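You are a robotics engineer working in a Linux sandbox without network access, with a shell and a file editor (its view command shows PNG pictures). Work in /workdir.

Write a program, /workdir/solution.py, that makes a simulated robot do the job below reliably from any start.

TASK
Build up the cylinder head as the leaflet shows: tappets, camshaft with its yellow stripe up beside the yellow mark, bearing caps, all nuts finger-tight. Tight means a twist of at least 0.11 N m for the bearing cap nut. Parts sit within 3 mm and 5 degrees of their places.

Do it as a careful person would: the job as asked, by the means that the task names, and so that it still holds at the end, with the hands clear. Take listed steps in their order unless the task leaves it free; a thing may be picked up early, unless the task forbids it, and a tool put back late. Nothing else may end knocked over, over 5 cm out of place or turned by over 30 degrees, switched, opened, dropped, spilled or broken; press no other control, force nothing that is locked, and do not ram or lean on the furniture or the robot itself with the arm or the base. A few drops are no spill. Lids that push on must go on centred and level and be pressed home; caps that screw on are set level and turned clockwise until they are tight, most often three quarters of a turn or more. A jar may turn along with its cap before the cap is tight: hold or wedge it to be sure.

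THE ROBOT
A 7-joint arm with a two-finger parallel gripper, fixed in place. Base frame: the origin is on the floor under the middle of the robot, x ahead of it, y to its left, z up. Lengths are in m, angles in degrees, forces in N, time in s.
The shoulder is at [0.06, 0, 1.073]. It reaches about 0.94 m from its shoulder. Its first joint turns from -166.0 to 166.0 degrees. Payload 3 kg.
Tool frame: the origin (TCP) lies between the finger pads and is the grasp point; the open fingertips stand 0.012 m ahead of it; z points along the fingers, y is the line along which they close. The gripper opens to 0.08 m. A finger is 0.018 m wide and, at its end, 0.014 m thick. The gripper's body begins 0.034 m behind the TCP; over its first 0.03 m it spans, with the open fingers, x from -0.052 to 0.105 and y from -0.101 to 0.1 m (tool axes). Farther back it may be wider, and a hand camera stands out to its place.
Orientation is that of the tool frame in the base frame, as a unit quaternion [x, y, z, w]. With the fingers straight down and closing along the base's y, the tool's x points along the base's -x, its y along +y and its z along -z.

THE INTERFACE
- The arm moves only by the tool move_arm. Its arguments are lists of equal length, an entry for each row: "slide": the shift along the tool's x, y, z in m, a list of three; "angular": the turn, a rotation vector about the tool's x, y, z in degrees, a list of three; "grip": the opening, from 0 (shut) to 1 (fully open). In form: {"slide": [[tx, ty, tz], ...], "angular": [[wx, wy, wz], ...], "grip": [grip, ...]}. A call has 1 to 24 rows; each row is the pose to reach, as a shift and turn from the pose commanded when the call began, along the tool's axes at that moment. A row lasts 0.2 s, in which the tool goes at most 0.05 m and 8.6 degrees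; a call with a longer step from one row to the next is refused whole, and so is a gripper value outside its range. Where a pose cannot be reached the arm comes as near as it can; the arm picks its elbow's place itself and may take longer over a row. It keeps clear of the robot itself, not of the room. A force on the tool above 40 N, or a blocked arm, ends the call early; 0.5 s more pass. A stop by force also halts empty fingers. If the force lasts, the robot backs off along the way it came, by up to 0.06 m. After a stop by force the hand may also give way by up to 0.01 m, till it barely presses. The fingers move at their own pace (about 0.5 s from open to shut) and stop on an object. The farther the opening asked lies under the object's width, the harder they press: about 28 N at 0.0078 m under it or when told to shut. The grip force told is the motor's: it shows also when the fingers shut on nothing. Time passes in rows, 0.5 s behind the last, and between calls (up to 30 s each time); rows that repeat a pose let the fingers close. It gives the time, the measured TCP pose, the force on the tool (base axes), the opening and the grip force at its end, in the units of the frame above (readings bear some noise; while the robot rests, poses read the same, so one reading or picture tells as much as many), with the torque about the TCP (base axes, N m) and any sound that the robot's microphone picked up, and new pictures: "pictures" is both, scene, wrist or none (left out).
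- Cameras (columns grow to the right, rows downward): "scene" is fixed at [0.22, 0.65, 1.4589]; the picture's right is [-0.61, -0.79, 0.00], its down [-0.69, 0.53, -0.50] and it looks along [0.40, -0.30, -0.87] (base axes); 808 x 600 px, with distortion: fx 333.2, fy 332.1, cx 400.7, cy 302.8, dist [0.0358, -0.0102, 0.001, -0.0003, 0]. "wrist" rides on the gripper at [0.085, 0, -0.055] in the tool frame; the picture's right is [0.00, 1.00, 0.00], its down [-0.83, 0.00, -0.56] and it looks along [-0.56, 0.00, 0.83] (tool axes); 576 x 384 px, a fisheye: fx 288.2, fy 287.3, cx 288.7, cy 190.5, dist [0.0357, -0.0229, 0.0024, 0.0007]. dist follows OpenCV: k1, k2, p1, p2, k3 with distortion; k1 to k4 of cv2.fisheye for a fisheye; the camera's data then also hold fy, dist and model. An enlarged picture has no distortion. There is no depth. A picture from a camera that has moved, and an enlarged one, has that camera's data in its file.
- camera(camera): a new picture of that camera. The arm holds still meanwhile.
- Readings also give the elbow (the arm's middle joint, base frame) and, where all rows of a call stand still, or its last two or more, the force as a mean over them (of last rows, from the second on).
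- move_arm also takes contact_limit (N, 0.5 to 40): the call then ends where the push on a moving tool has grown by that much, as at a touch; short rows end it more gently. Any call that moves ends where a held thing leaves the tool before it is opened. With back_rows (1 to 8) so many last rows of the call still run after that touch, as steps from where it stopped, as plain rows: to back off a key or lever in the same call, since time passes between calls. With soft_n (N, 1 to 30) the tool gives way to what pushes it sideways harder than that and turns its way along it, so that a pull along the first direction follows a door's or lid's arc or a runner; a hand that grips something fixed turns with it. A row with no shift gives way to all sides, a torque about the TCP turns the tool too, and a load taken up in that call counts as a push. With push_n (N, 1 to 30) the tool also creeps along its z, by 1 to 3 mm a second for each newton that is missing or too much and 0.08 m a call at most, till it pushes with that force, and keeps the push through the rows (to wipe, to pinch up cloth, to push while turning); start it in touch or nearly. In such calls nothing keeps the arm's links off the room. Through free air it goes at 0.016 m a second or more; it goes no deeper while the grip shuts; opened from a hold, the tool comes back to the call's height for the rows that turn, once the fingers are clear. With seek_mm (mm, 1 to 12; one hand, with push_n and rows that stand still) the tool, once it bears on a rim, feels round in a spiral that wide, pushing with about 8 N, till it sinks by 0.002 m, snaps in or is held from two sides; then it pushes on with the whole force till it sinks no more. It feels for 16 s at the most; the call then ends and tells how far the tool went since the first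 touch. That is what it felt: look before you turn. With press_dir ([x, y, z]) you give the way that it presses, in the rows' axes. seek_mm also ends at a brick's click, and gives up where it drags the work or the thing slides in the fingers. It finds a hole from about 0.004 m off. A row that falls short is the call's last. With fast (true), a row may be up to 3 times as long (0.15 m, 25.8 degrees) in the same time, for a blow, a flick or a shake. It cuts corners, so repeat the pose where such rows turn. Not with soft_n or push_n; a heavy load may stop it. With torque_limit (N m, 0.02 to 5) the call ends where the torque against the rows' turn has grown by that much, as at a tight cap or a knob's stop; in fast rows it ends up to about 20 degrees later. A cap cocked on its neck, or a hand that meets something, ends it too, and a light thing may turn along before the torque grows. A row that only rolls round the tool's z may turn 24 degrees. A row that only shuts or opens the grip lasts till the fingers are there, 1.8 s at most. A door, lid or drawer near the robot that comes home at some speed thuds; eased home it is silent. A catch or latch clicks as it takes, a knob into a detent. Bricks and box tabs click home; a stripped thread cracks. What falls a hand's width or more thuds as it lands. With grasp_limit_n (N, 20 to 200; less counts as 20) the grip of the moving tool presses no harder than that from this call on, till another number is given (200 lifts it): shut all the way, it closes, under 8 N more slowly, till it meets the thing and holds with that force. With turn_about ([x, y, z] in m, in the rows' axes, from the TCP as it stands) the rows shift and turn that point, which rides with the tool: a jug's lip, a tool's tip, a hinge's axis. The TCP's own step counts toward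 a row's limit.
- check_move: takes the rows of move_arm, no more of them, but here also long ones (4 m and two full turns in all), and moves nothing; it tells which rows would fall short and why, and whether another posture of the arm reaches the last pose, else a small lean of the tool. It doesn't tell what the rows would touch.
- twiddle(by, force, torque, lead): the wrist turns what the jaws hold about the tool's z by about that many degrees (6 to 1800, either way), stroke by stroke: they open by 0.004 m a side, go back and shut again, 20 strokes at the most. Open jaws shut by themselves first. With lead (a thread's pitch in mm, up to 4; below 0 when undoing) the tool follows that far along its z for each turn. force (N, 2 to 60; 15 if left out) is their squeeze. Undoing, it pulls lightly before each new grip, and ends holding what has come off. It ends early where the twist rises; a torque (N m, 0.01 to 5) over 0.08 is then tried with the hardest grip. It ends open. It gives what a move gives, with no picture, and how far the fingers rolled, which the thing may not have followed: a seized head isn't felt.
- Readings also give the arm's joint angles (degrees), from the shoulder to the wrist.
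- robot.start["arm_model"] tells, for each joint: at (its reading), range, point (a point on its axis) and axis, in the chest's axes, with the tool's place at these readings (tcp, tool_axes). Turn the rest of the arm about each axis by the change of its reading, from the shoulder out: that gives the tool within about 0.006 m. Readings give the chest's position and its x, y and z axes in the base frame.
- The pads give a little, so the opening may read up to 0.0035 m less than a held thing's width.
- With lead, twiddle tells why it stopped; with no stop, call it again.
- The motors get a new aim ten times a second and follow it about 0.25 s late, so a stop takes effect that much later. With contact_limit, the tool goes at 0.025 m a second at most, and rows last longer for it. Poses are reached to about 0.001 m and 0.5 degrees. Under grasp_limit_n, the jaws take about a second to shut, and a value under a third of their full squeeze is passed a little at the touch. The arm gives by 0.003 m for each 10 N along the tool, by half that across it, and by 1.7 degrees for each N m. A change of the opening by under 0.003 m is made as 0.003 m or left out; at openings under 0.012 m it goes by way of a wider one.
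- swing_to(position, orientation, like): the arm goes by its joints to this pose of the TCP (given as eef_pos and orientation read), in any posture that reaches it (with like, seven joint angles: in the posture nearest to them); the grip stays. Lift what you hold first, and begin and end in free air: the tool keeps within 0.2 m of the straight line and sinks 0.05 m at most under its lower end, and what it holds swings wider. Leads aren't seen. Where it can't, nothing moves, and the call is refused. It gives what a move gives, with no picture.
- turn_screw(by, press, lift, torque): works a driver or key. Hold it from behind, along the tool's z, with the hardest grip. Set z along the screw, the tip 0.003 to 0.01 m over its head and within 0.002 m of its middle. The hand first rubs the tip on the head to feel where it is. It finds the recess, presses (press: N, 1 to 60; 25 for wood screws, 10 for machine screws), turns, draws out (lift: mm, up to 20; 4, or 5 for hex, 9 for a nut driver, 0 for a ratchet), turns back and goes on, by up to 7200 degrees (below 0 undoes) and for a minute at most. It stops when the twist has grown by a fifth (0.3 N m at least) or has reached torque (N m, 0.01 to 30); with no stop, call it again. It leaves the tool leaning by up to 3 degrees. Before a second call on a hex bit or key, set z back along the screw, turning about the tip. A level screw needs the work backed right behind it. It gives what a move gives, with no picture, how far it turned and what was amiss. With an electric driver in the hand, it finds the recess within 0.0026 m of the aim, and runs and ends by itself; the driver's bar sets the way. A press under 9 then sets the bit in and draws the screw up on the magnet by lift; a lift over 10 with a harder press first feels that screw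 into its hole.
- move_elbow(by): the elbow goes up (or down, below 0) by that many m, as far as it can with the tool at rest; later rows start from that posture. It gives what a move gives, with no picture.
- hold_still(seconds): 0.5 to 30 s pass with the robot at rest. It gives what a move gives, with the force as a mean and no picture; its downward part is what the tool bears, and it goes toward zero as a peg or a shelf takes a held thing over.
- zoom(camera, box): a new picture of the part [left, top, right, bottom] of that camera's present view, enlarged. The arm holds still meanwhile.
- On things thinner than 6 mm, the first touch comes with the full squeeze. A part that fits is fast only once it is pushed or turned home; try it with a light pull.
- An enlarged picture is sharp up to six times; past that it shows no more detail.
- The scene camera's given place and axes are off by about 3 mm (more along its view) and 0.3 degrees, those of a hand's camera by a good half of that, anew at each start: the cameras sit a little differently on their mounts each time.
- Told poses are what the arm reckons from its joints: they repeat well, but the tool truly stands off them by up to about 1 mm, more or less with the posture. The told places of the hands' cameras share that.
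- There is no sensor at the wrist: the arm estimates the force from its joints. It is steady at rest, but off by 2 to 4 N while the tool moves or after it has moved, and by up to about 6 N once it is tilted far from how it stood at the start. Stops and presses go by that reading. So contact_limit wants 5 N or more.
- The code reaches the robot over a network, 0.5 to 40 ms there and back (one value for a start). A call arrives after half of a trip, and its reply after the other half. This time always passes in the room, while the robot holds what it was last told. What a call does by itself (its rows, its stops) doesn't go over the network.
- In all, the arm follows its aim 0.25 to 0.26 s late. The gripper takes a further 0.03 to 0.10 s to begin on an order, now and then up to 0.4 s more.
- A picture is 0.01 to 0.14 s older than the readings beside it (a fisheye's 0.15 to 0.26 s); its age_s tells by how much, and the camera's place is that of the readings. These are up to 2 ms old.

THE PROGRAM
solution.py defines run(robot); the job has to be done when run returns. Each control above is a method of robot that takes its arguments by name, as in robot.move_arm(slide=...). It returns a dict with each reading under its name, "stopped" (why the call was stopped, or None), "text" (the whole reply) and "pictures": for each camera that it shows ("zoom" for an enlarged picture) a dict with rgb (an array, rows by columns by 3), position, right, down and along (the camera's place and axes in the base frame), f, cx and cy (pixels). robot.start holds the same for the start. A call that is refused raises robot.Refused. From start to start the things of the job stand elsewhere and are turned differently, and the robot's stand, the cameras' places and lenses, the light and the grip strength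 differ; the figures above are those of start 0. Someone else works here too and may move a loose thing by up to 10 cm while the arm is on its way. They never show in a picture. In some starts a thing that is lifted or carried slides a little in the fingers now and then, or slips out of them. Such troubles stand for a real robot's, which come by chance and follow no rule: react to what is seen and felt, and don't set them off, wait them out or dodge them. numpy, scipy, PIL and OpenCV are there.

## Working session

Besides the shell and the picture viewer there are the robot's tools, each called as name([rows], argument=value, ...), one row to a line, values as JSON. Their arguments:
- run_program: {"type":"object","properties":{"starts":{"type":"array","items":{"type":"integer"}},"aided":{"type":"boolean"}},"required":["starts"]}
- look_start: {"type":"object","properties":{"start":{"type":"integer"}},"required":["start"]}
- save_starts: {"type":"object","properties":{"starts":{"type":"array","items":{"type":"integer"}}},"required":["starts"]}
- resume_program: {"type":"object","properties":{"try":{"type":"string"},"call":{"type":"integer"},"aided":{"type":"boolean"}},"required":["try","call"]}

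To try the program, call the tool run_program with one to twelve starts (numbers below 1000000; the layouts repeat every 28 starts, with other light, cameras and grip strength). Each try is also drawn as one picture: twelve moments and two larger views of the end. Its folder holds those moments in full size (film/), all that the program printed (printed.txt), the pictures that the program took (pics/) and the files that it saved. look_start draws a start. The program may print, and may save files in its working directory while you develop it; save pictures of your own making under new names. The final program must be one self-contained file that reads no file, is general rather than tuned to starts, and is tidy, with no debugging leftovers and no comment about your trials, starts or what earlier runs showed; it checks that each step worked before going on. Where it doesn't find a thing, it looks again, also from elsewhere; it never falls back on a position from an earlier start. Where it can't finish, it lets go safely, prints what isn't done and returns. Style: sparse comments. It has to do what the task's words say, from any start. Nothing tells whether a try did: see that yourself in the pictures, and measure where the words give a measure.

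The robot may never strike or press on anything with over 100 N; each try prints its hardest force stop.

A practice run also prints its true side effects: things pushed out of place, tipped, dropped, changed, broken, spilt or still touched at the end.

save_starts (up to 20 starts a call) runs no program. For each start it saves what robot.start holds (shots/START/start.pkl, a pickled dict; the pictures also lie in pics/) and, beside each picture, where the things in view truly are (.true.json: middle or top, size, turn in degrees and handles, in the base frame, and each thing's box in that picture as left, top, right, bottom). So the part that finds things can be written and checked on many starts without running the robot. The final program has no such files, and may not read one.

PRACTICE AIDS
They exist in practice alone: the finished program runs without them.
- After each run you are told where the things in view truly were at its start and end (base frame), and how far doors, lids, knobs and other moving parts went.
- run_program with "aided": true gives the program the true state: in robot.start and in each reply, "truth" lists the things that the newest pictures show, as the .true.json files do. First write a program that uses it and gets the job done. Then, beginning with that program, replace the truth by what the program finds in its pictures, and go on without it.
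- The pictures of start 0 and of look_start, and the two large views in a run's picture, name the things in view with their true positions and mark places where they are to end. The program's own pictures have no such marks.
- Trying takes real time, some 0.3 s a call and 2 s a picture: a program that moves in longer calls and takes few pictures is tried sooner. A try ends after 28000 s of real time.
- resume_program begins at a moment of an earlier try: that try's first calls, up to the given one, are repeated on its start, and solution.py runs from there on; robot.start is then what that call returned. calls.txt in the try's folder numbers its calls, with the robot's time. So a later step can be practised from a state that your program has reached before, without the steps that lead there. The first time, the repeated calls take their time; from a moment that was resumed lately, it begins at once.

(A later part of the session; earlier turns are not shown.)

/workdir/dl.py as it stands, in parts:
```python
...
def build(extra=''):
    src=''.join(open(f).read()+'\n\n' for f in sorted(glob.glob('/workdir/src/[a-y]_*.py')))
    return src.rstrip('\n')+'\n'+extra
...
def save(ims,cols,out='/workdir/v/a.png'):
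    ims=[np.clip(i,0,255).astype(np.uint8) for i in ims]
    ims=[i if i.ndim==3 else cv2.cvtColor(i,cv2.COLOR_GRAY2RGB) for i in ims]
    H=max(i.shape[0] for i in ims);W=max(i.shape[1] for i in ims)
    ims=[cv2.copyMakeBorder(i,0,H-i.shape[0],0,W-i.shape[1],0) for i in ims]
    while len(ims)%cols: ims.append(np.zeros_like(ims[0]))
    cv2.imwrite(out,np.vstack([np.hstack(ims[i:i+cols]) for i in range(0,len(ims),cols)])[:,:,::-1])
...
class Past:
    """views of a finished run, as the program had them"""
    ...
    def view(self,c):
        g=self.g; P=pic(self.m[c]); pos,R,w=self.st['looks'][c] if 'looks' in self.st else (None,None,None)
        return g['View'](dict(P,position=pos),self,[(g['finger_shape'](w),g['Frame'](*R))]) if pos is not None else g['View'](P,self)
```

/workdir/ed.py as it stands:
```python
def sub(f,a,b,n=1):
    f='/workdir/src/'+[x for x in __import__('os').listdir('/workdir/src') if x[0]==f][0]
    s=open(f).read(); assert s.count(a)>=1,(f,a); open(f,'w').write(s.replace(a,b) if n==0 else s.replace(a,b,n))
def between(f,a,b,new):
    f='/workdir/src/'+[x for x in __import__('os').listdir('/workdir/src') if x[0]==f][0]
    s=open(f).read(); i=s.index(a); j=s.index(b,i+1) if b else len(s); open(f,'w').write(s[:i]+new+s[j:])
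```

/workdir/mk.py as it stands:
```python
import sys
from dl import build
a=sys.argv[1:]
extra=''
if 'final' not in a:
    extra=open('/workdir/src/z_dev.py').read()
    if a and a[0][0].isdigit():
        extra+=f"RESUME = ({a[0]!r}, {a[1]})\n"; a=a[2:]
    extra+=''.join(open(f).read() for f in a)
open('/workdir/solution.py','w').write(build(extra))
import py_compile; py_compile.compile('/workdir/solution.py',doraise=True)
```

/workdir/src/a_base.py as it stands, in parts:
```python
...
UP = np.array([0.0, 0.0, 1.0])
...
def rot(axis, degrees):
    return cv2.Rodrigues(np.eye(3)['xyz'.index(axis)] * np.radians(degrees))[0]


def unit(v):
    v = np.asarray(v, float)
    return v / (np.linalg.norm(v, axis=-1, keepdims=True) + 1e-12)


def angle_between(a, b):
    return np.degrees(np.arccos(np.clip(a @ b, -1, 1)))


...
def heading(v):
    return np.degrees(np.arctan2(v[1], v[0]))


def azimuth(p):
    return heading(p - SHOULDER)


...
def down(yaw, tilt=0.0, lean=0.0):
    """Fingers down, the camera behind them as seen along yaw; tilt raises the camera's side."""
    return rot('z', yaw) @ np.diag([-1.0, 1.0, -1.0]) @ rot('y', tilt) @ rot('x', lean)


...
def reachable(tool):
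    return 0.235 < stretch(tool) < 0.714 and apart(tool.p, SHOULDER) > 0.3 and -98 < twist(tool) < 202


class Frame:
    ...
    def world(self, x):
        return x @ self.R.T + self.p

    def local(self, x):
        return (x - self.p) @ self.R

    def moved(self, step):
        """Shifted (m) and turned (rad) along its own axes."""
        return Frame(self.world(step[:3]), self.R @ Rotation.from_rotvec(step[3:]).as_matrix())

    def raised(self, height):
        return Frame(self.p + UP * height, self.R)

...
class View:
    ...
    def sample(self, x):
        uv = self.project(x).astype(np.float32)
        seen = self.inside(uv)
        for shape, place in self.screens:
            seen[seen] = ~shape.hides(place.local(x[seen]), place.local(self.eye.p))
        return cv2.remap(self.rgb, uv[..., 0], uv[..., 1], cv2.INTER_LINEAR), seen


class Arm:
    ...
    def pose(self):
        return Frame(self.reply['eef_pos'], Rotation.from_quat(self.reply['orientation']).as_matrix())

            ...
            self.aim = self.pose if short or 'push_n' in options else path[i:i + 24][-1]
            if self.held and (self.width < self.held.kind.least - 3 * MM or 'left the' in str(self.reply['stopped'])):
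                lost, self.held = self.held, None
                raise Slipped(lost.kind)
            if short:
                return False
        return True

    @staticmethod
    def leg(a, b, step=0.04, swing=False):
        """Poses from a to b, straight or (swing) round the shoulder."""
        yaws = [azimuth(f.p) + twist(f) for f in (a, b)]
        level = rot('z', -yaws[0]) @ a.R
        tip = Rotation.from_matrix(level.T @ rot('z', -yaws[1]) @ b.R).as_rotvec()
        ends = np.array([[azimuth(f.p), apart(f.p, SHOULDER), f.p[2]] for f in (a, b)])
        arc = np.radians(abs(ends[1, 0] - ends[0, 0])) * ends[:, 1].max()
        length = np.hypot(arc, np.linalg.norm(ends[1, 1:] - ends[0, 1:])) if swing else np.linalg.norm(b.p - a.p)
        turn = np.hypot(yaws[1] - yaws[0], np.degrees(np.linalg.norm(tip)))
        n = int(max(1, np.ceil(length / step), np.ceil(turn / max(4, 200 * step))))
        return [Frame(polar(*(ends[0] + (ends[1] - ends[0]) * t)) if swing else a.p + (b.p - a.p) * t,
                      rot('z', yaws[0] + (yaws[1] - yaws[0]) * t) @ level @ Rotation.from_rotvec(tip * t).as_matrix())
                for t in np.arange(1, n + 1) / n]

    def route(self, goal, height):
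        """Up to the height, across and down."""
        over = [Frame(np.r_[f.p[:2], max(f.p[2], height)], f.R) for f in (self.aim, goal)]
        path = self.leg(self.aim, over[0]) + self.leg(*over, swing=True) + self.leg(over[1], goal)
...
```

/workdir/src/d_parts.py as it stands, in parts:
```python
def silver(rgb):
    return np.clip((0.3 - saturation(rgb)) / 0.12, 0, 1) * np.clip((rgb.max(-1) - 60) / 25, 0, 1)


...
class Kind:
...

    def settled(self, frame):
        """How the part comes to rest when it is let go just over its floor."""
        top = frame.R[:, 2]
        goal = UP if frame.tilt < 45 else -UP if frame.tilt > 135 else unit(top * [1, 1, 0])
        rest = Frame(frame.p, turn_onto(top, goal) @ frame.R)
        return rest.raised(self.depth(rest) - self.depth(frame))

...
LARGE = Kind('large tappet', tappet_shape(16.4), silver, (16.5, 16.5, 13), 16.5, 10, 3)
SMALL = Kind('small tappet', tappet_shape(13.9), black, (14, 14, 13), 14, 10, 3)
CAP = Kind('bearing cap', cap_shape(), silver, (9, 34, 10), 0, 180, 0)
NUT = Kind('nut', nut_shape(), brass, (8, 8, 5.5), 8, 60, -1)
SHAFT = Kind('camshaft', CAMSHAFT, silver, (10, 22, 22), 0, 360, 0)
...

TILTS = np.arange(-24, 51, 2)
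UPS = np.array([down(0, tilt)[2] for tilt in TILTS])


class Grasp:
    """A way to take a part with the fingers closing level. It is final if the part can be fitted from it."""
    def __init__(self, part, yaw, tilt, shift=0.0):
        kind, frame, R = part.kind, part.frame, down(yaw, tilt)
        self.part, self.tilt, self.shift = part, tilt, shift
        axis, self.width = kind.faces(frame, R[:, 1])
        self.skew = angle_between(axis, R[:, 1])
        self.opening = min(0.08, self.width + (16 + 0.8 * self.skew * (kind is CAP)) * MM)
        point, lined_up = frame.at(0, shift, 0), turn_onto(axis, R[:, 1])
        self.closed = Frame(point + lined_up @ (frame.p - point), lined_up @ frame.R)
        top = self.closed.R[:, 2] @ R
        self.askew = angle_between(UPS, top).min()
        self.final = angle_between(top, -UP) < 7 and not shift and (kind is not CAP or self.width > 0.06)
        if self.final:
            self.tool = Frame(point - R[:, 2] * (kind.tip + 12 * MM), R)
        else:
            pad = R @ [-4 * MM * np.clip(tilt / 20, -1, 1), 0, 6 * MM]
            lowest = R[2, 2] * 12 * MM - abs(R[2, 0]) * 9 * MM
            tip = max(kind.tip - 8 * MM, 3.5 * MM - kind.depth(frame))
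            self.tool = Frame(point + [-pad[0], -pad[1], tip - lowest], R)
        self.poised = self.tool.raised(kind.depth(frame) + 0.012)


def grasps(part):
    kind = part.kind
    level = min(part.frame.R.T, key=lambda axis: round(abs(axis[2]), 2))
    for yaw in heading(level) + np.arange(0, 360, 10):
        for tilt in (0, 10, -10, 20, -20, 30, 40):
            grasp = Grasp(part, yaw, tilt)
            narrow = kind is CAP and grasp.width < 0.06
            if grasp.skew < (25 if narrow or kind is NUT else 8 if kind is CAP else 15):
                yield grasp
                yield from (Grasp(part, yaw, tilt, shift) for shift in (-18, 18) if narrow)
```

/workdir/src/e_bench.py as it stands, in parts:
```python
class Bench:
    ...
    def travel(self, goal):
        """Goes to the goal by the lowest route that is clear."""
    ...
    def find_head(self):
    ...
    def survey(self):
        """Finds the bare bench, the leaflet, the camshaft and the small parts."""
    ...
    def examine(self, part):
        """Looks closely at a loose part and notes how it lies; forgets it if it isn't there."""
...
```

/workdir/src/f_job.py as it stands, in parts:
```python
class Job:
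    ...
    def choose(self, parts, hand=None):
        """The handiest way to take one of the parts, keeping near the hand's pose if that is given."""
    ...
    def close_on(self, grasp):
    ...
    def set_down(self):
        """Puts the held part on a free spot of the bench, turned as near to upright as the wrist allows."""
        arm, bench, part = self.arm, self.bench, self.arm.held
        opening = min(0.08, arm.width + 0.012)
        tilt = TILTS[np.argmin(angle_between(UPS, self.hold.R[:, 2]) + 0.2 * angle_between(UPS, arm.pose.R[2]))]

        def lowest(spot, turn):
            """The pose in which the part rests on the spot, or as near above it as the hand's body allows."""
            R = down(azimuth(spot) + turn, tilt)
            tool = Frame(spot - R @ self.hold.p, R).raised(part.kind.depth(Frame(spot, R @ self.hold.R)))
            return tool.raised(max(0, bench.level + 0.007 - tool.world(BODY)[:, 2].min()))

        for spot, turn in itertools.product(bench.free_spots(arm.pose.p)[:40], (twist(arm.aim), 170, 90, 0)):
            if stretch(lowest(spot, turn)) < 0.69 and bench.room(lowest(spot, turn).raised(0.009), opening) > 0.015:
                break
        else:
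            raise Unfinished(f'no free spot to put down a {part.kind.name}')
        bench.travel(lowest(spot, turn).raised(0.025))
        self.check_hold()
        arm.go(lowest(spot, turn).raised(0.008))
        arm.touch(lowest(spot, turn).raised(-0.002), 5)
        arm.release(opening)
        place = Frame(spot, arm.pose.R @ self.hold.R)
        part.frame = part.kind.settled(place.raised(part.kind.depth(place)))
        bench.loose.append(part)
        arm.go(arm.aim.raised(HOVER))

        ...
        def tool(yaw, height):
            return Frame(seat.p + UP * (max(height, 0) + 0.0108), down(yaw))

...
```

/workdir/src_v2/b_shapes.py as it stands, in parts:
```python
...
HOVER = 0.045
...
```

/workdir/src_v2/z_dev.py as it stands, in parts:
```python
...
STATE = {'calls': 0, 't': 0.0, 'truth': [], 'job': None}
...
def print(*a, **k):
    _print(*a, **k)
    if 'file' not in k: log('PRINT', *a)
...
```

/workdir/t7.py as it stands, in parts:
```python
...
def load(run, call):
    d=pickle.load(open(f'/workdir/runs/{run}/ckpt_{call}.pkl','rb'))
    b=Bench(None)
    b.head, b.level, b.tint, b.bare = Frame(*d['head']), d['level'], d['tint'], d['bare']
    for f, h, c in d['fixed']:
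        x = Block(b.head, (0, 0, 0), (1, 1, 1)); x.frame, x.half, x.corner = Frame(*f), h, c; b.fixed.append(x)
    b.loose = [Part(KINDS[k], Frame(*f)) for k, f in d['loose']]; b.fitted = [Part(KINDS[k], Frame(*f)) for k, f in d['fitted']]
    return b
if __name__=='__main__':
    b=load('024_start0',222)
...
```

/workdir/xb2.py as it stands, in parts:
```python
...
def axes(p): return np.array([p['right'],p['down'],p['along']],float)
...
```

View /workdir/v/a.png

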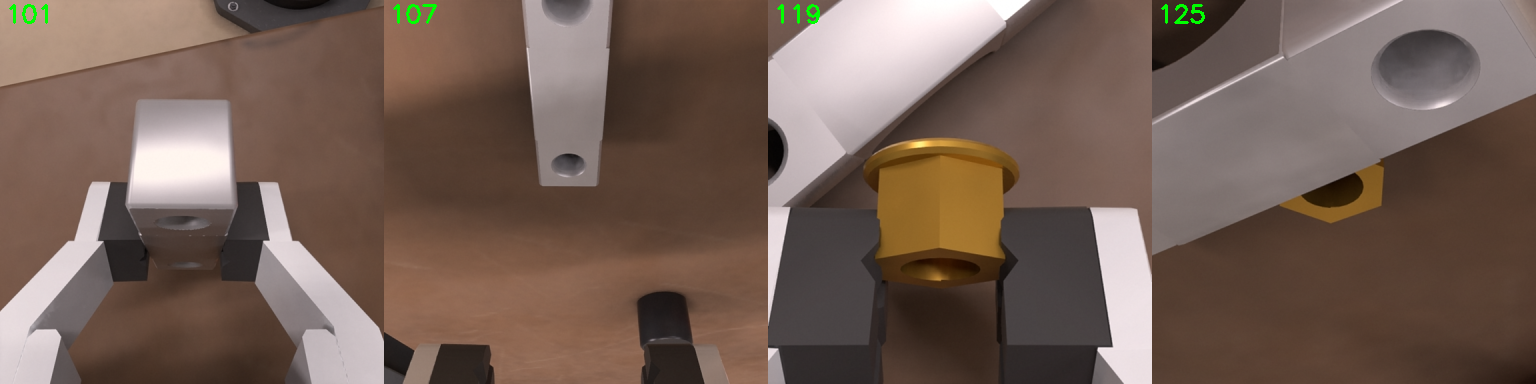

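```bash
cd /workdir && python3 - <<'E'
from ed import *
sub('d',"        self.askew = angle_between(UPS, top).min()\n        self.final = angle_between(top, -UP) < 7 and not shift and (kind is not CAP or self.width > 0.06)\n",
"        self.narrow = kind is CAP and self.width < 0.06\n        self.askew = kind.righted(top, R[2], self.narrow)[1]\n        self.final = angle_between(top, -UP) < 7 and not self.narrow\n")
sub('d','''    def settled(self''','''    @staticmethod
    def righted(top, up, narrow):
        """The hand's tilt that brings a held part's top nearest to upright, and the angle that is left.

        top and up are given in the tool's axes. A cap held by its narrow sides can't be turned over.
        """
        left = angle_between(UPS, top)
        best = np.argmin(left * (not narrow or left.min() < 15) + 0.2 * angle_between(UPS, up))
        return TILTS[best], left[best]

    def settled(self''')
sub('d','''            narrow = kind is CAP and grasp.width < 0.06
            if grasp.skew < (25 if narrow or kind is NUT else 8 if kind is CAP else 15):
                yield grasp
                yield from (Grasp(part, yaw, tilt, shift) for shift in (-18, 18) if narrow)''','''            if grasp.skew < (25 if grasp.narrow or kind is NUT else 8 if kind is CAP else 15):
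                yield grasp
                yield from (Grasp(part, yaw, tilt, shift) for shift in (-18, 18) if grasp.narrow)''')
sub('d','''TILTS = np.arange(-24, 51, 2)
UPS = np.array([down(0, tilt)[2] for tilt in TILTS])


''','')
sub('d','''def silver(rgb):''','''TILTS = np.arange(-24, 51, 2)
UPS = np.array([down(0, tilt)[2] for tilt in TILTS])


def silver(rgb):''')
sub('f',"        tilt = TILTS[np.argmin(angle_between(UPS, self.hold.R[:, 2]) + 0.2 * angle_between(UPS, arm.pose.R[2]))]\n","        tilt = part.kind.righted(self.hold.R[:, 2], arm.pose.R[2], part.kind is CAP and arm.width < 0.06)[0]\n")
E
cat > x2.py <<'E'

_grasps = grasps
def keep(kind, frame, guess, view):
    return max(frame, frame.moved(np.r_[0, 0, 0, np.pi, 0, 0]), key=lambda f: f.R[:, 2] @ guess.R[:, 2])
right_way_up = keep
def shots(self, part, label, ways):
    arm, bench = self.arm, self.bench
    for yaw, tilt in ways:
        g = Grasp(part, yaw, tilt)
        if not reachable(g.tool.raised(HOVER)): continue
        bench.travel(g.tool.raised(HOVER))
        if bench.examine(part):
            STATE.setdefault('pol', []).append((STATE['calls'], part.kind.name, label, part.frame.p, part.frame.R))
            pickle.dump(STATE['pol'], open('pol.pkl', 'wb'))
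        else:
            bench.loose.append(part)
def topple(self, kind, times):
    global grasps
    arm, bench = self.arm, self.bench
    part = self.choose([p for p in bench.loose if p.kind is kind]).part
    UPS[:] *= -1
    grasps = lambda p: (g for g in _grasps(p) if not g.final)
    for i in range(times):
        grasp = self.choose([part])
        hover, arm.opening = grasp.tool.raised(HOVER), grasp.opening
        bench.travel(hover)
        bench.examine(part)
        self.close_on(self.choose([part], hover))
        self.set_down()
        az = azimuth(part.frame.p)
        if i == 0:
            h = heading(part.frame.R[:, 2])
            shots(self, part, 'side', [(h, -20), (h + 180, -20), (h, 30), (h + 180, 30)])
        else:
            shots(self, part, 'end', [(az + 90, 0), (az + 180, 0), (az, 0), (az + 135, 30), (az + 45, -20)])
    UPS[:] *= -1
    grasps = _grasps
def _jr(self):
    self.bench.find_head()
    self.bench.survey()
    for kind in (LARGE, SMALL):
        topple(self, kind, 2)
Job.run = _jr
E
python3 mk.py x2.py
```

```text
(no output)
```

run_program(starts=[21,22,23,24,25,26], aided=true)

```text
start 21: the program ran to its end; ended at 287 s after 130 calls; force stops 0; side effects: none; picture: runs/032_start21/film.png
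truly, at the start (base frame, m): large silver tappet middle [0.05, 0.696, 0.757], turned -53.0 degrees; small black tappet middle [0.093, 0.639, 0.757], turned -53.0 degrees; large silver tappet middle [0.148, 0.679, 0.757], turned -53.0 degrees; small black tappet middle [0.104, 0.737, 0.757], turned -53.0 degrees; large silver tappet middle [0.159, 0.778, 0.757], turned -53.0 degrees; small black tappet middle [0.202, 0.72, 0.757], turned -53.0 degrees; camshaft middle [0.205, 0.335, 0.769], turned -40.0 degrees; bearing cap middle [0.658, 0.355, 0.754], turned -42.0 degrees; bearing cap middle [0.697, 0.317, 0.754], turned -47.0 degrees; bearing cap middle [0.736, 0.28, 0.754], turned -43.0 degrees; bearing cap nut middle [0.603, 0.297, 0.749], turned -44.0 degrees; bearing cap nut middle [0.569, 0.261, 0.749], turned -35.0 degrees; bearing cap nut middle [0.642, 0.26, 0.749], turned -27.0 degrees; bearing cap nut middle [0.607, 0.224, 0.749], turned -18.0 degrees; bearing cap nut middle [0.681, 0.222, 0.749], turned -10.0 degrees; bearing cap nut middle [0.646, 0.186, 0.749], turned -1.0 degrees
truly, at the end (base frame, m): large silver tappet middle [0.05, 0.696, 0.757], turned -53.0 degrees; small black tappet middle [-0.097, 0.72, 0.753], turned -127.0 degrees; large silver tappet middle [-0.044, 0.581, 0.753], turned -125.0 degrees; small black tappet middle [0.104, 0.737, 0.757], turned -53.0 degrees; large silver tappet middle [0.159, 0.778, 0.757], turned -53.0 degrees; small black tappet middle [0.202, 0.72, 0.757], turned -53.0 degrees; camshaft middle [0.205, 0.335, 0.769], turned -40.0 degrees; bearing cap middle [0.658, 0.355, 0.754], turned -42.0 degrees; bearing cap middle [0.697, 0.317, 0.754], turned -47.0 degrees; bearing cap middle [0.736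, 0.28, 0.754], turned -43.0 degrees; bearing cap nut middle [0.603, 0.297, 0.749], turned -44.0 degrees; bearing cap nut middle [0.569, 0.261, 0.749], turned -35.0 degrees; bearing cap nut middle [0.642, 0.26, 0.749], turned -27.0 degrees; bearing cap nut middle [0.607, 0.224, 0.749], turned -18.0 degrees; bearing cap nut middle [0.681, 0.222, 0.749], turned -10.0 degrees; bearing cap nut middle [0.646, 0.186, 0.749], turned -1.0 degrees
real 236 cpu 29 loose 16 fitted 0

start 22: the program ran to its end; ended at 176 s after 71 calls; force stops 0; side effects: none; picture: runs/032_start22/film.png
truly, at the start (base frame, m): large silver tappet middle [0.088, 0.507, 0.757], turned -57.0 degrees; small black tappet middle [0.128, 0.447, 0.757], turned -57.0 degrees; large silver tappet middle [0.185, 0.485, 0.757], turned -57.0 degrees; small black tappet middle [0.145, 0.545, 0.757], turned -57.0 degrees; large silver tappet middle [0.202, 0.582, 0.757], turned -57.0 degrees; small black tappet middle [0.241, 0.522, 0.757], turned -57.0 degrees; camshaft middle [0.352, 0.232, 0.769], turned -43.0 degrees; bearing cap middle [0.682, 0.225, 0.754], turned -48.0 degrees; bearing cap middle [0.717, 0.183, 0.754], turned -53.0 degrees; bearing cap middle [0.751, 0.142, 0.754], turned -49.0 degrees; bearing cap nut middle [0.621, 0.173, 0.749], turned -50.0 degrees; bearing cap nut middle [0.583, 0.141, 0.749], turned -41.0 degrees; bearing cap nut middle [0.656, 0.132, 0.749], turned -33.0 degrees; bearing cap nut middle [0.617, 0.1, 0.749], turned -24.0 degrees; bearing cap nut middle [0.69, 0.091, 0.749], turned -16.0 degrees; bearing cap nut middle [0.652, 0.059, 0.749], turned -7.0 degrees
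truly, at the end (base frame, m): large silver tappet middle [0.003, 0.632, 0.753], turned -45.0 degrees; small black tappet middle [0.128, 0.447, 0.757], turned -57.0 degrees; large silver tappet middle [0.185, 0.485, 0.757], turned -57.0 degrees; small black tappet middle [0.145, 0.545, 0.757], turned -57.0 degrees; large silver tappet middle [0.202, 0.582, 0.757], turned -57.0 degrees; small black tappet middle [0.241, 0.522, 0.757], turned -57.0 degrees; camshaft middle [0.352, 0.232, 0.769], turned -43.0 degrees; bearing cap middle [0.682, 0.225, 0.754], turned -48.0 degrees; bearing cap middle [0.717, 0.183, 0.754], turned -53.0 degrees; bearing cap middle [0.751, 0.142, 0.754], turned -49.0 degrees; bearing cap nut middle [0.621, 0.173, 0.749], turned -50.0 degrees; bearing cap nut middle [0.583, 0.141, 0.749], turned -41.0 degrees; bearing cap nut middle [0.656, 0.132, 0.749], turned -33.0 degrees; bearing cap nut middle [0.617, 0.1, 0.749], turned -24.0 degrees; bearing cap nut middle [0.69, 0.091, 0.749], turned -16.0 degrees; bearing cap nut middle [0.652, 0.059, 0.749], turned -7.0 degrees
n topple
    self.close_on(self.choose([part], hover))
    ~~~~~~~~~~~~~^^^^^^^^^^^^^^^^^^^^^^^^^^^^
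  File "solution.py", line 1101, in close_on
    self.lift(part, grasp.closed.turned(30 * (grasp.final and part.kind is NUT and arm.width > 13.5 * MM)))
    ~~~~~~~~~^^^^^^^^^^^^^^^^^^^^^^^^^^^^^^^^^^^^^^^^^^^^^^^^^^^^^^^^^^^^^^^^^^^^^^^^^^^^^^^^^^^^^^^^^^^^^^
  File "solution.py", line 1111, in lift
    self.arm.go(self.arm.aim.raised(0.03), 0.015)
    ~~~~~~~~~~~^^^^^^^^^^^^^^^^^^^^^^^^^^^^^^^^^^
  File "solution.py", line 228, in go
    self.glide(self.leg(self.aim, goal, step))
    ~~~~~~~~~~^^^^^^^^^^^^^^^^^^^^^^^^^^^^^^^^
  File "solution.py", line 221, in glide
    if not self.follow(path + path[-1:] * 2):
           ~~~~~~~~~~~^^^^^^^^^^^^^^^^^^^^^^
  File "solution.py", line 192, in follow
    raise Slipped(lost.kind)
<run_path>.Slipped: a large tappet slipped out of the fingers

real 167 cpu 40 loose 15 fitted 0

start 23: the program ran to its end; ended at 148 s after 63 calls; force stops 0; side effects: ch tappet is still touched; picture: runs/032_start23/film.png
truly, at the start (base frame, m): large silver tappet middle [0.09, 0.562, 0.757], turned -49.0 degrees; small black tappet middle [0.137, 0.508, 0.757], turned -49.0 degrees; large silver tappet middle [0.189, 0.552, 0.757], turned -49.0 degrees; small black tappet middle [0.141, 0.607, 0.757], turned -49.0 degrees; large silver tappet middle [0.192, 0.651, 0.757], turned -49.0 degrees; small black tappet middle [0.24, 0.597, 0.757], turned -49.0 degrees; camshaft middle [0.375, 0.284, 0.769], turned -35.0 degrees; bearing cap middle [0.743, 0.224, 0.754], turned -40.0 degrees; bearing cap middle [0.783, 0.188, 0.754], turned -45.0 degrees; bearing cap middle [0.823, 0.152, 0.754], turned -41.0 degrees; bearing cap nut middle [0.69, 0.165, 0.749], turned -42.0 degrees; bearing cap nut middle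 [0.656, 0.128, 0.749], turned -33.0 degrees; bearing cap nut middle [0.73, 0.129, 0.749], turned -25.0 degrees; bearing cap nut middle [0.696, 0.092, 0.749], turned -16.0 degrees; bearing cap nut middle [0.77, 0.093, 0.749], turned -8.0 degrees; bearing cap nut middle [0.737, 0.055, 0.749], turned 1.0 degrees
truly, at the end (base frame, m): large silver tappet middle [0.01, 0.613, 0.756], turned -179.0 degrees; small black tappet middle [0.137, 0.508, 0.757], turned -49.0 degrees; large silver tappet middle [0.189, 0.552, 0.757], turned -49.0 degrees; small black tappet middle [0.141, 0.607, 0.757], turned -49.0 degrees; large silver tappet middle [0.192, 0.651, 0.757], turned -49.0 degrees; small black tappet middle [0.24, 0.597, 0.757], turned -49.0 degrees; camshaft middle [0.375, 0.284, 0.769], turned -35.0 degrees; bearing cap middle [0.743, 0.224, 0.754], turned -40.0 degrees; bearing cap middle [0.783, 0.188, 0.754], turned -45.0 degrees; bearing cap middle [0.823, 0.152, 0.754], turned -41.0 degrees; bearing cap nut middle [0.69, 0.165, 0.749], turned -42.0 degrees; bearing cap nut middle [0.656, 0.128, 0.749], turned -33.0 degrees; bearing cap nut middle [0.73, 0.129, 0.749], turned -25.0 degrees; bearing cap nut middle [0.696, 0.092, 0.749], turned -16.0 degrees; bearing cap nut middle [0.77, 0.093, 0.749], turned -8.0 degrees; bearing cap nut middle [0.737, 0.055, 0.749], turned 1.0 degrees
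Traceback (most recent call last):
  File "solution.py", line 1468, in run
    _run(Spy(robot))
    ~~~~^^^^^^^^^^^^
  File "solution.py", line 1370, in run
    Job(robot).run()
    ~~~~~~~~~~~~~~^^
  File "solution.py", line 1516, in _jr
    topple(self, kind, 2)
    ~~~~~~^^^^^^^^^^^^^^^
  File "solution.py", line 1502, in topple
    self.close_on(self.choose([part], hover))
    ~~~~~~~~~~~~~^^^^^^^^^^^^^^^^^^^^^^^^^^^^
  File "solution.py", line 1096, in close_on
    raise Mishap(f'the fingers met something above a {part.kind.name}')
<run_path>.Mishap: the fingers met something above a large tappet

real 148 cpu 27 loose 15 fitted 0

start 24: the program ran to its end; ended at 143 s after 62 calls; force stops 0; side effects: none; picture: runs/032_start24/film.png
truly, at the start (base frame, m): large silver tappet middle [0.259, 0.675, 0.757], turned -15.0 degrees; small black tappet middle [0.328, 0.656, 0.757], turned -15.0 degrees; large silver tappet middle [0.346, 0.721, 0.757], turned -15.0 degrees; small black tappet middle [0.277, 0.74, 0.757], turned -15.0 degrees; large silver tappet middle [0.295, 0.806, 0.757], turned -15.0 degrees; small black tappet middle [0.365, 0.787, 0.757], turned -15.0 degrees; camshaft middle [0.391, 0.357, 0.769], turned -52.0 degrees; bearing cap middle [0.775, 0.341, 0.754], turned -57.0 degrees; bearing cap middle [0.803, 0.295, 0.754], turned -62.0 degrees; bearing cap middle [0.831, 0.248, 0.754], turned -58.0 degrees; bearing cap nut middle [0.707, 0.3, 0.749], turned -59.0 degrees; bearing cap nut middle [0.664, 0.274, 0.749], turned -50.0 degrees; bearing cap nut middle [0.735, 0.254, 0.749], turned -42.0 degrees; bearing cap nut middle [0.692, 0.228, 0.749], turned -33.0 degrees; bearing cap nut middle [0.762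, 0.207, 0.749], turned -25.0 degrees; bearing cap nut middle [0.72, 0.182, 0.749], turned -16.0 degrees
truly, at the end (base frame, m): large silver tappet middle [0.167, 0.653, 0.753], turned 134.0 degrees; small black tappet middle [0.328, 0.656, 0.757], turned -15.0 degrees; large silver tappet middle [0.346, 0.721, 0.757], turned -15.0 degrees; small black tappet middle [0.365, 0.787, 0.757], turned -15.0 degrees; camshaft middle [0.391, 0.357, 0.769], turned -52.0 degrees; bearing cap middle [0.775, 0.341, 0.754], turned -57.0 degrees; bearing cap middle [0.803, 0.295, 0.754], turned -62.0 degrees; bearing cap middle [0.831, 0.248, 0.754], turned -58.0 degrees; bearing cap nut middle [0.707, 0.3, 0.749], turned -59.0 degrees; bearing cap nut middle [0.664, 0.274, 0.749], turned -50.0 degrees; bearing cap nut middle [0.735, 0.254, 0.749], turned -42.0 degrees; bearing cap nut middle [0.692, 0.228, 0.749], turned -33.0 degrees; bearing cap nut middle [0.762, 0.207, 0.749], turned -25.0 degrees; bearing cap nut middle [0.72, 0.182, 0.749], turned -16.0 degrees; tappet tray middle [0.312, 0.731, 0.746], turned -15.0 degrees; camshaft rest middle [0.401, 0.344, 0.754], turned -52.0 degrees
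n topple
    self.close_on(self.choose([part], hover))
    ~~~~~~~~~~~~~^^^^^^^^^^^^^^^^^^^^^^^^^^^^
  File "solution.py", line 1101, in close_on
    self.lift(part, grasp.closed.turned(30 * (grasp.final and part.kind is NUT and arm.width > 13.5 * MM)))
    ~~~~~~~~~^^^^^^^^^^^^^^^^^^^^^^^^^^^^^^^^^^^^^^^^^^^^^^^^^^^^^^^^^^^^^^^^^^^^^^^^^^^^^^^^^^^^^^^^^^^^^^
  File "solution.py", line 1111, in lift
    self.arm.go(self.arm.aim.raised(0.03), 0.015)
    ~~~~~~~~~~~^^^^^^^^^^^^^^^^^^^^^^^^^^^^^^^^^^
  File "solution.py", line 228, in go
    self.glide(self.leg(self.aim, goal, step))
    ~~~~~~~~~~^^^^^^^^^^^^^^^^^^^^^^^^^^^^^^^^
  File "solution.py", line 221, in glide
    if not self.follow(path + path[-1:] * 2):
           ~~~~~~~~~~~^^^^^^^^^^^^^^^^^^^^^^
  File "solution.py", line 192, in follow
    raise Slipped(lost.kind)
<run_path>.Slipped: a large tappet slipped out of the fingers

real 133 cpu 24 loose 15 fitted 0

start 25: the program ran to its end; ended at 301 s after 133 calls; force stops 0; side effects: none; picture: runs/032_start25/film.png
truly, at the start (base frame, m): large silver tappet middle [0.199, 0.712, 0.757], turned -45.0 degrees; small black tappet middle [0.25, 0.661, 0.757], turned -45.0 degrees; large silver tappet middle [0.298, 0.71, 0.757], turned -45.0 degrees; small black tappet middle [0.247, 0.76, 0.757], turned -45.0 degrees; large silver tappet middle [0.295, 0.809, 0.757], turned -45.0 degrees; small black tappet middle [0.346, 0.758, 0.757], turned -45.0 degrees; camshaft middle [0.332, 0.302, 0.769], turned -47.0 degrees; bearing cap middle [0.624, 0.212, 0.754], turned -41.0 degrees; bearing cap middle [0.664, 0.175, 0.754], turned -46.0 degrees; bearing cap middle [0.703, 0.138, 0.754], turned -42.0 degrees; bearing cap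 nut middle [0.57, 0.153, 0.749], turned -43.0 degrees; bearing cap nut middle [0.536, 0.116, 0.749], turned -34.0 degrees; bearing cap nut middle [0.61, 0.116, 0.749], turned -26.0 degrees; bearing cap nut middle [0.576, 0.08, 0.749], turned -17.0 degrees; bearing cap nut middle [0.649, 0.08, 0.749], turned -9.0 degrees; bearing cap nut middle [0.615, 0.043, 0.749], turned 0.0 degrees
truly, at the end (base frame, m): large silver tappet middle [0.103, 0.651, 0.753], turned -149.0 degrees; small black tappet middle [0.107, 0.507, 0.753], turned 4.0 degrees; large silver tappet middle [0.298, 0.71, 0.757], turned -45.0 degrees; small black tappet middle [0.247, 0.76, 0.757], turned -45.0 degrees; large silver tappet middle [0.295, 0.809, 0.757], turned -45.0 degrees; small black tappet middle [0.346, 0.758, 0.757], turned -45.0 degrees; camshaft middle [0.332, 0.302, 0.769], turned -47.0 degrees; bearing cap middle [0.624, 0.212, 0.754], turned -41.0 degrees; bearing cap middle [0.664, 0.175, 0.754], turned -46.0 degrees; bearing cap middle [0.703, 0.138, 0.754], turned -42.0 degrees; bearing cap nut middle [0.57, 0.153, 0.749], turned -43.0 degrees; bearing cap nut middle [0.536, 0.116, 0.749], turned -34.0 degrees; bearing cap nut middle [0.61, 0.116, 0.749], turned -26.0 degrees; bearing cap nut middle [0.576, 0.08, 0.749], turned -17.0 degrees; bearing cap nut middle [0.649, 0.08, 0.749], turned -9.0 degrees; bearing cap nut middle [0.615, 0.043, 0.749], turned 0.0 degrees
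real 245 cpu 34 loose 16 fitted 0

start 26: the program ran to its end; ended at 88 s after 38 calls; force stops 0; side effects: none; picture: runs/032_start26/film.png
truly, at the start (base frame, m): large silver tappet middle [0.603, 0.51, 0.757], turned -105.0 degrees; small black tappet middle [0.585, 0.44, 0.757], turned -105.0 degrees; large silver tappet middle [0.651, 0.423, 0.757], turned -105.0 degrees; small black tappet middle [0.669, 0.493, 0.757], turned -105.0 degrees; large silver tappet middle [0.735, 0.476, 0.757], turned -105.0 degrees; small black tappet middle [0.717, 0.406, 0.757], turned -105.0 degrees; camshaft middle [0.546, 0.138, 0.769], turned -78.0 degrees; bearing cap middle [0.849, -0.213, 0.754], turned -94.0 degrees; bearing cap middle [0.843, -0.267, 0.754], turned -99.0 degrees; bearing cap middle [0.838, -0.32, 0.754], turned -95.0 degrees; bearing cap nut middle [0.719, -0.2, 0.749], turned -87.0 degrees; bearing cap nut middle [0.714, -0.254, 0.749], turned -70.0 degrees
truly, at the end (base frame, m): large silver tappet middle [0.603, 0.51, 0.757], turned -105.0 degrees; small black tappet middle [0.585, 0.44, 0.757], turned -105.0 degrees; large silver tappet middle [0.651, 0.422, 0.757], turned -104.0 degrees; small black tappet middle [0.669, 0.493, 0.757], turned -105.0 degrees; large silver tappet middle [0.735, 0.476, 0.757], turned -105.0 degrees; small black tappet middle [0.717, 0.406, 0.757], turned -105.0 degrees; camshaft middle [0.546, 0.138, 0.769], turned -78.0 degrees; tappet tray middle [0.66, 0.458, 0.746], turned -105.0 degrees; camshaft rest middle [0.549, 0.123, 0.754], turned -78.0 degrees
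n topple
    self.close_on(self.choose([part], hover))
    ~~~~~~~~~~~~~^^^^^^^^^^^^^^^^^^^^^^^^^^^^
  File "solution.py", line 1101, in close_on
    self.lift(part, grasp.closed.turned(30 * (grasp.final and part.kind is NUT and arm.width > 13.5 * MM)))
    ~~~~~~~~~^^^^^^^^^^^^^^^^^^^^^^^^^^^^^^^^^^^^^^^^^^^^^^^^^^^^^^^^^^^^^^^^^^^^^^^^^^^^^^^^^^^^^^^^^^^^^^
  File "solution.py", line 1111, in lift
    self.arm.go(self.arm.aim.raised(0.03), 0.015)
    ~~~~~~~~~~~^^^^^^^^^^^^^^^^^^^^^^^^^^^^^^^^^^
  File "solution.py", line 228, in go
    self.glide(self.leg(self.aim, goal, step))
    ~~~~~~~~~~^^^^^^^^^^^^^^^^^^^^^^^^^^^^^^^^
  File "solution.py", line 221, in glide
    if not self.follow(path + path[-1:] * 2):
           ~~~~~~~~~~~^^^^^^^^^^^^^^^^^^^^^^
  File "solution.py", line 192, in follow
    raise Slipped(lost.kind)
<run_path>.Slipped: a large tappet slipped out of the fingers

real 104 cpu 23 loose 15 fitted 0
```

```bash
cd /workdir && for s in 22 23 24 26; do echo == $s; grep -B9 -m1 "PRINT Trace\|PRINT" runs/032_start$s/log.txt | cut -c1-250 | head -9; done
```

```text
== 22
[64 162s] fit large tappet [6.7, 577.7, 758.1] yaw -113.25 tilt 89.4 moved [0.2, -0.4, 1.8] [-0.6, 0.2, 0.1] share 0.77 err [-0.3, -0.3, 1.1] yaw -1.3 true tilt 90
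[65 167s]   mv 24  [0.007, 0.5767, 0.9308] F [0.3, 1.6, -0.1] Mz -0.01 w 0.049 0.1 j7 -134.9 elb 1.31  
[66 170s]   mv 8  [0.0073, 0.5763, 0.8129] F [0.8, 0.3, 0.4] Mz 0.09 w 0.049 0.0 j7 -150.7 elb 1.23  
[67 170s]    zoom
[67 170s] fit large tappet [7.0, 578.6, 758.0] yaw 87.67 tilt 90.0 moved [0.4, -0.7, 0.0] [0.0, 0.0, -2.3] share 0.66 err [0.0, 0.6, 1.0] yaw -0.3 true tilt 90
[68 171s]   mv 3  [0.0069, 0.5764, 0.7957] F [1.5, 0.3, 1.7] Mz 0.18 w 0.049 0.0 j7 -150.4 elb 1.22  
[69 173s]   mv 9 {'contact_limit': 6.0} [0.0068, 0.5775, 0.7676] F [0.3, 0.5, 0.2] Mz 0.18 w 0.049 0.0 j7 -150.0 elb 1.2  
[70 174s]   mv 3  [0.0069, 0.5775, 0.7677] F [0.5, 1.0, 0.1] Mz 0.16 w 0.0318 36.3 j7 -150.0 elb 1.2  
[71 176s]   mv 5  [0.0067, 0.5773, 0.7976] F [-0.5, 0.5, -0.3] Mz -0.14 w 0.0 27.9 j7 -150.4 elb 1.22 STOP stopped in row 5: the held thing left the tool; the commanded pose is now the measured one 
== 23
[58 137s] fit large tappet [6.2, 617.1, 751.9] yaw 0.07 tilt 3.5 moved [1.8, 0.1, -0.7] [-2.1, -2.7, 0.0] share 0.15 err [-4.8, 4.1, -5.1] yaw 0.1 true tilt 90
[58 137s] fit large tappet [-7.9, 619.3, 755.8] yaw -87.88 tilt 80.3 moved [0.1, -1.5, -0.3] [-9.7, 0.2, 1.4] share 0.1 err [-18.9, 6.3, -1.2] yaw 2.1 true tilt 90
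[59 143s]   mv 24  [-0.0075, 0.6198, 0.9286] F [-0.8, 1.3, 0.2] Mz 0.04 w 0.0489 0.1 j7 -137.8 elb 1.28  
[60 145s]   mv 8  [-0.0076, 0.6194, 0.8105] F [-1.7, -0.2, 1.6] Mz 0.04 w 0.0489 0.0 j7 -154.5 elb 1.21  
[61 145s]    zoom
[61 145s] fit large tappet [5.9, 611.8, 754.9] yaw 68.00 tilt 87.3 moved [3.2, -1.4, -1.2] [2.4, -1.2, 8.1] share 0.26 err [-5.1, -1.2, -2.1] yaw -2.0 true tilt 90
[61 145s] fit large tappet [-7.4, 619.5, 758.4] yaw -89.69 tilt 83.2 moved [0.6, -1.3, 2.3] [-6.8, 0.0, -6.0] share 0.1 err [-18.4, 6.5, 1.4] yaw 0.3 true tilt 90
[62 146s]   mv 3  [-0.0083, 0.6188, 0.7938] F [-1.2, -0.4, 1.5] Mz 0.03 w 0.0489 0.0 j7 -154.2 elb 1.2  
[63 148s]   mv 9 {'contact_limit': 6.0} [-0.0076, 0.619, 0.7856] F [-1.0, 0.4, 1.8] Mz -0.02 w 0.0489 0.4 j7 -154.4 elb 1.19 STOP stopped in row 5: the force on the tool changed by as much as was asked; the commanded pos 
== 24
[57 136s]   mv 8  [0.1534, 0.6128, 0.813] F [1.4, 2.5, -0.2] Mz -0.06 w 0.0491 0.1 j7 -157.5 elb 1.23  
[58 136s]    zoom
[58 136s] fit large tappet [153.7, 615.8, 758.5] yaw 70.60 tilt 90.0 moved [-0.3, -1.0, 0.0] [0.0, 0.0, 0.6] share 0.49 err [-0.3, 0.8, 1.5] yaw -0.4 true tilt 90
[58 136s] fit large tappet [153.5, 614.2, 756.3] yaw -109.89 tilt 94.1 moved [-0.2, -1.7, -2.2] [-3.8, 1.4, -0.7] share 0.75 err [-0.5, -0.8, -0.7] yaw -0.9 true tilt 90
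[58 136s] fit large tappet [153.7, 614.6, 756.4] yaw -117.94 tilt 89.1 moved [-0.3, 0.7, -2.4] [-2.0, 0.7, -1.6] share 0.66 err [-0.3, -0.4, -0.6] yaw 1.1 true tilt 90
[59 138s]   mv 3  [0.1532, 0.6126, 0.7949] F [1.4, 2.8, 2.1] Mz -0.04 w 0.0491 0.1 j7 -156.8 elb 1.22  
[60 140s]   mv 9 {'contact_limit': 6.0} [0.153, 0.6127, 0.7651] F [0.8, 1.9, 1.5] Mz 0.02 w 0.0491 0.0 j7 -156.8 elb 1.2  
[61 141s]   mv 3  [0.153, 0.6128, 0.7652] F [0.7, 2.1, 1.5] Mz 0.03 w 0.0317 40.0 j7 -156.8 elb 1.21  
[62 143s]   mv 5  [0.1531, 0.6122, 0.7956] F [-0.9, 3.1, -1.3] Mz 0.11 w 0.0 27.2 j7 -157.0 elb 1.22 STOP stopped in row 5: the held thing left the tool; the commanded pose is now the measured one 
== 26
[33 82s]   mv 24  [0.6501, 0.4237, 0.8087] F [0.9, -1.2, 0.2] Mz 0.12 w 0.049 0.0 j7 -86.0 elb 1.19  
[34 82s]    zoom
[34 82s] fit large tappet [650.0, 426.3, 756.5] yaw 0.00 tilt 0.0 moved [0.2, -0.7, 0.0] [0.0, 0.0, 0.0] share 0.46 err [-1.0, 3.3, -0.5] yaw -5.0 true tilt 0
[34 82s] fit large tappet [651.7, 423.5, 758.2] yaw 0.14 tilt 2.1 moved [1.7, -2.8, 1.7] [-1.1, -1.7, 0.1] share 0.67 err [0.7, 0.5, 1.2] yaw -4.9 true tilt 0
[34 82s] fit large tappet [651.7, 423.5, 758.2] yaw 0.20 tilt 2.1 moved [0.4, 1.0, 1.7] [-1.1, -1.7, 0.2] share 0.67 err [0.7, 0.5, 1.2] yaw -4.8 true tilt 0
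[35 83s]   mv 3  [0.6505, 0.4248, 0.7924] F [1.2, 1.2, 0.2] Mz 0.16 w 0.049 0.0 j7 -86.2 elb 1.17  
[36 86s]   mv 8 {'contact_limit': 6.0} [0.651, 0.4252, 0.7673] F [0.7, 0.5, 1.0] Mz 0.12 w 0.049 0.0 j7 -87.1 elb 1.16  
[37 87s]   mv 3  [0.651, 0.4252, 0.7674] F [0.8, 0.5, 1.0] Mz 0.11 w 0.032 36.7 j7 -87.1 elb 1.16  
[38 88s]   mv 5  [0.6508, 0.4248, 0.7979] F [1.0, 0.5, -0.5] Mz 0.02 w 0.0 27.5 j7 -86.6 elb 1.18 STOP stopped in row 5: the held thing left the tool; the commanded pose is now the measured one 
```

```bash
cd /workdir && cat t11.py | head -40; cat > t12.py <<'E'
from dl import *; import pickle
exec(build())
KINDS = {k.name: k for k in (LARGE, SMALL, CAP, NUT, SHAFT)}
flip=np.r_[0,0,0,np.pi,0,0]
data=[]
for d in sorted(glob.glob('runs/032_*/pol.pkl')):
    run=d.split('/')[1]; P=Past(globals(),run)
    for c,k,lab,p,R in pickle.load(open(d,'rb')):
        v=P.view(c); f=Frame(p,R); top=f.R[:,2]@unit(v.eye.p-f.p)>0
        data.append((run,c,k,bool(top),f if top else f.moved(flip)))
P=Past(globals(),'031_start17')
for c,top in ((42,1),(54,0),(66,0),(68,1),(81,0),(93,0)):
    x=max([x for x in P.st['fits'] if x[0]==c and x[1].endswith('tappet')],key=lambda x:x[-1]); f=Frame(x[2],x[3]); v=P.view(c)
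    if f.R[:,2]@(v.eye.p-f.p)<0: f=f.moved(flip)
    data.append(('031_start17',c,x[1],bool(top),f))
for d in sorted(glob.glob('runs/028_*')):
    run=d.split('/')[1]; P=Past(globals(),run); seen=set()
    for x in P.st['fits']:
        if x[1].endswith('tappet') and x[0] not in seen and x[0] in P.m and x[2][2]<0.76 and x[-1]>0.55 and sum(y[0]==x[0] and y[-1]>.45 for y in P.st['fits'])<3 and np.linalg.norm(P.view(x[0]).eye.p-x[2])<0.2:
            seen.add(x[0]); data.append((run,x[0],x[1],True,Frame(x[2],x[3])))
pickle.dump([(a,b,c,d,f.p,f.R) for a,b,c,d,f in data],open('v/pol.pkl','wb'))
print(len(data),sum(d[3] for d in data))
E
python3 t12.py; cat > t13.py <<'E'
from dl import *; import pickle
exec(build())
KINDS = {k.name: k for k in (LARGE, SMALL, CAP, NUT, SHAFT)}
PP={}
def items():
    for run,c,k,top,p,R in pickle.load(open('v/pol.pkl','rb')):
        P=PP.get(run) or PP.setdefault(run,Past(globals(),run))
        yield run,c,KINDS[k],top,Frame(p,R),P.view(c)
def flat(kind,f,v,n=200):
    s=f.local(v.eye.p); g=Frame(f.p,f.R@rot('z',heading(s)))
    t=np.linspace(-1,1,n)*(kind.half[0]+0.002)
    pts=np.stack([*np.meshgrid(t,t)[::-1],np.full((n,n),0.0128)],-1)
    return v.sample(g.world(pts))[0]
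if __name__=='__main__':
    it=list(items()); ims=[]
    sel=[x for x in it if not x[3]][:32]+[x for x in it if x[3]][:16]
    for run,c,kind,top,f,v in sel:
        im=flat(kind,f,v,190); im=255*(im/255)**0.6
        im=np.ascontiguousarray(im.astype(np.uint8)); cv2.putText(im,f"{run[-2:]}/{c} {'T' if top else 'B'} {f.R[:,2]@unit(v.eye.p-f.p):.2f}",(2,12),0,0.45,(0,255,0),1); ims.append(im)
    save(ims,8)
E
python3 t13.py
```

```text
from dl import *
import time,sys
exec(build())
K={k.name:k for k in (LARGE,SMALL,CAP,NUT)}
for name in sys.argv[1:]:
    kind=K[name]; out=[]; t=time.time()
    for run in sorted(glob.glob('runs/028_*')):
        P=Past(globals(),run.split('/')[1]); n=0
        for c,k,fp,fR,sp,sR,s in P.st['fits']:
            if k==name and np.ndim(s)==0 and s>.4 and fp[2]<.77 and abs(fp[2]-sp[2])<1e-6 and P.st['looks'][c][1][0][2]<.83 and n<4:
                n+=1; v=P.view(c); g=Frame(fp+UP*.0005+[.002,-.002,0],fR)
                sh=[]; all_=kind.rests
                for r in all_:
                    kind.rests=[r]; sh.append(match_part(kind,g,v,.009))
                kind.rests=all_
                out.append([x[1] for x in sh]+([ring_strength(kind,sh[0][0],v)] if kind.turn==10 else []))
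    out=np.array(out); print(name,len(out),round((time.time()-t)/len(out),2),'s'); print(np.percentile(out,[0,10,50,100],axis=0).round(2).T, 'margin',np.sort(out[:,0]-out[:,1:len(all_)].max(1))[:4].round(2))
118 84
```

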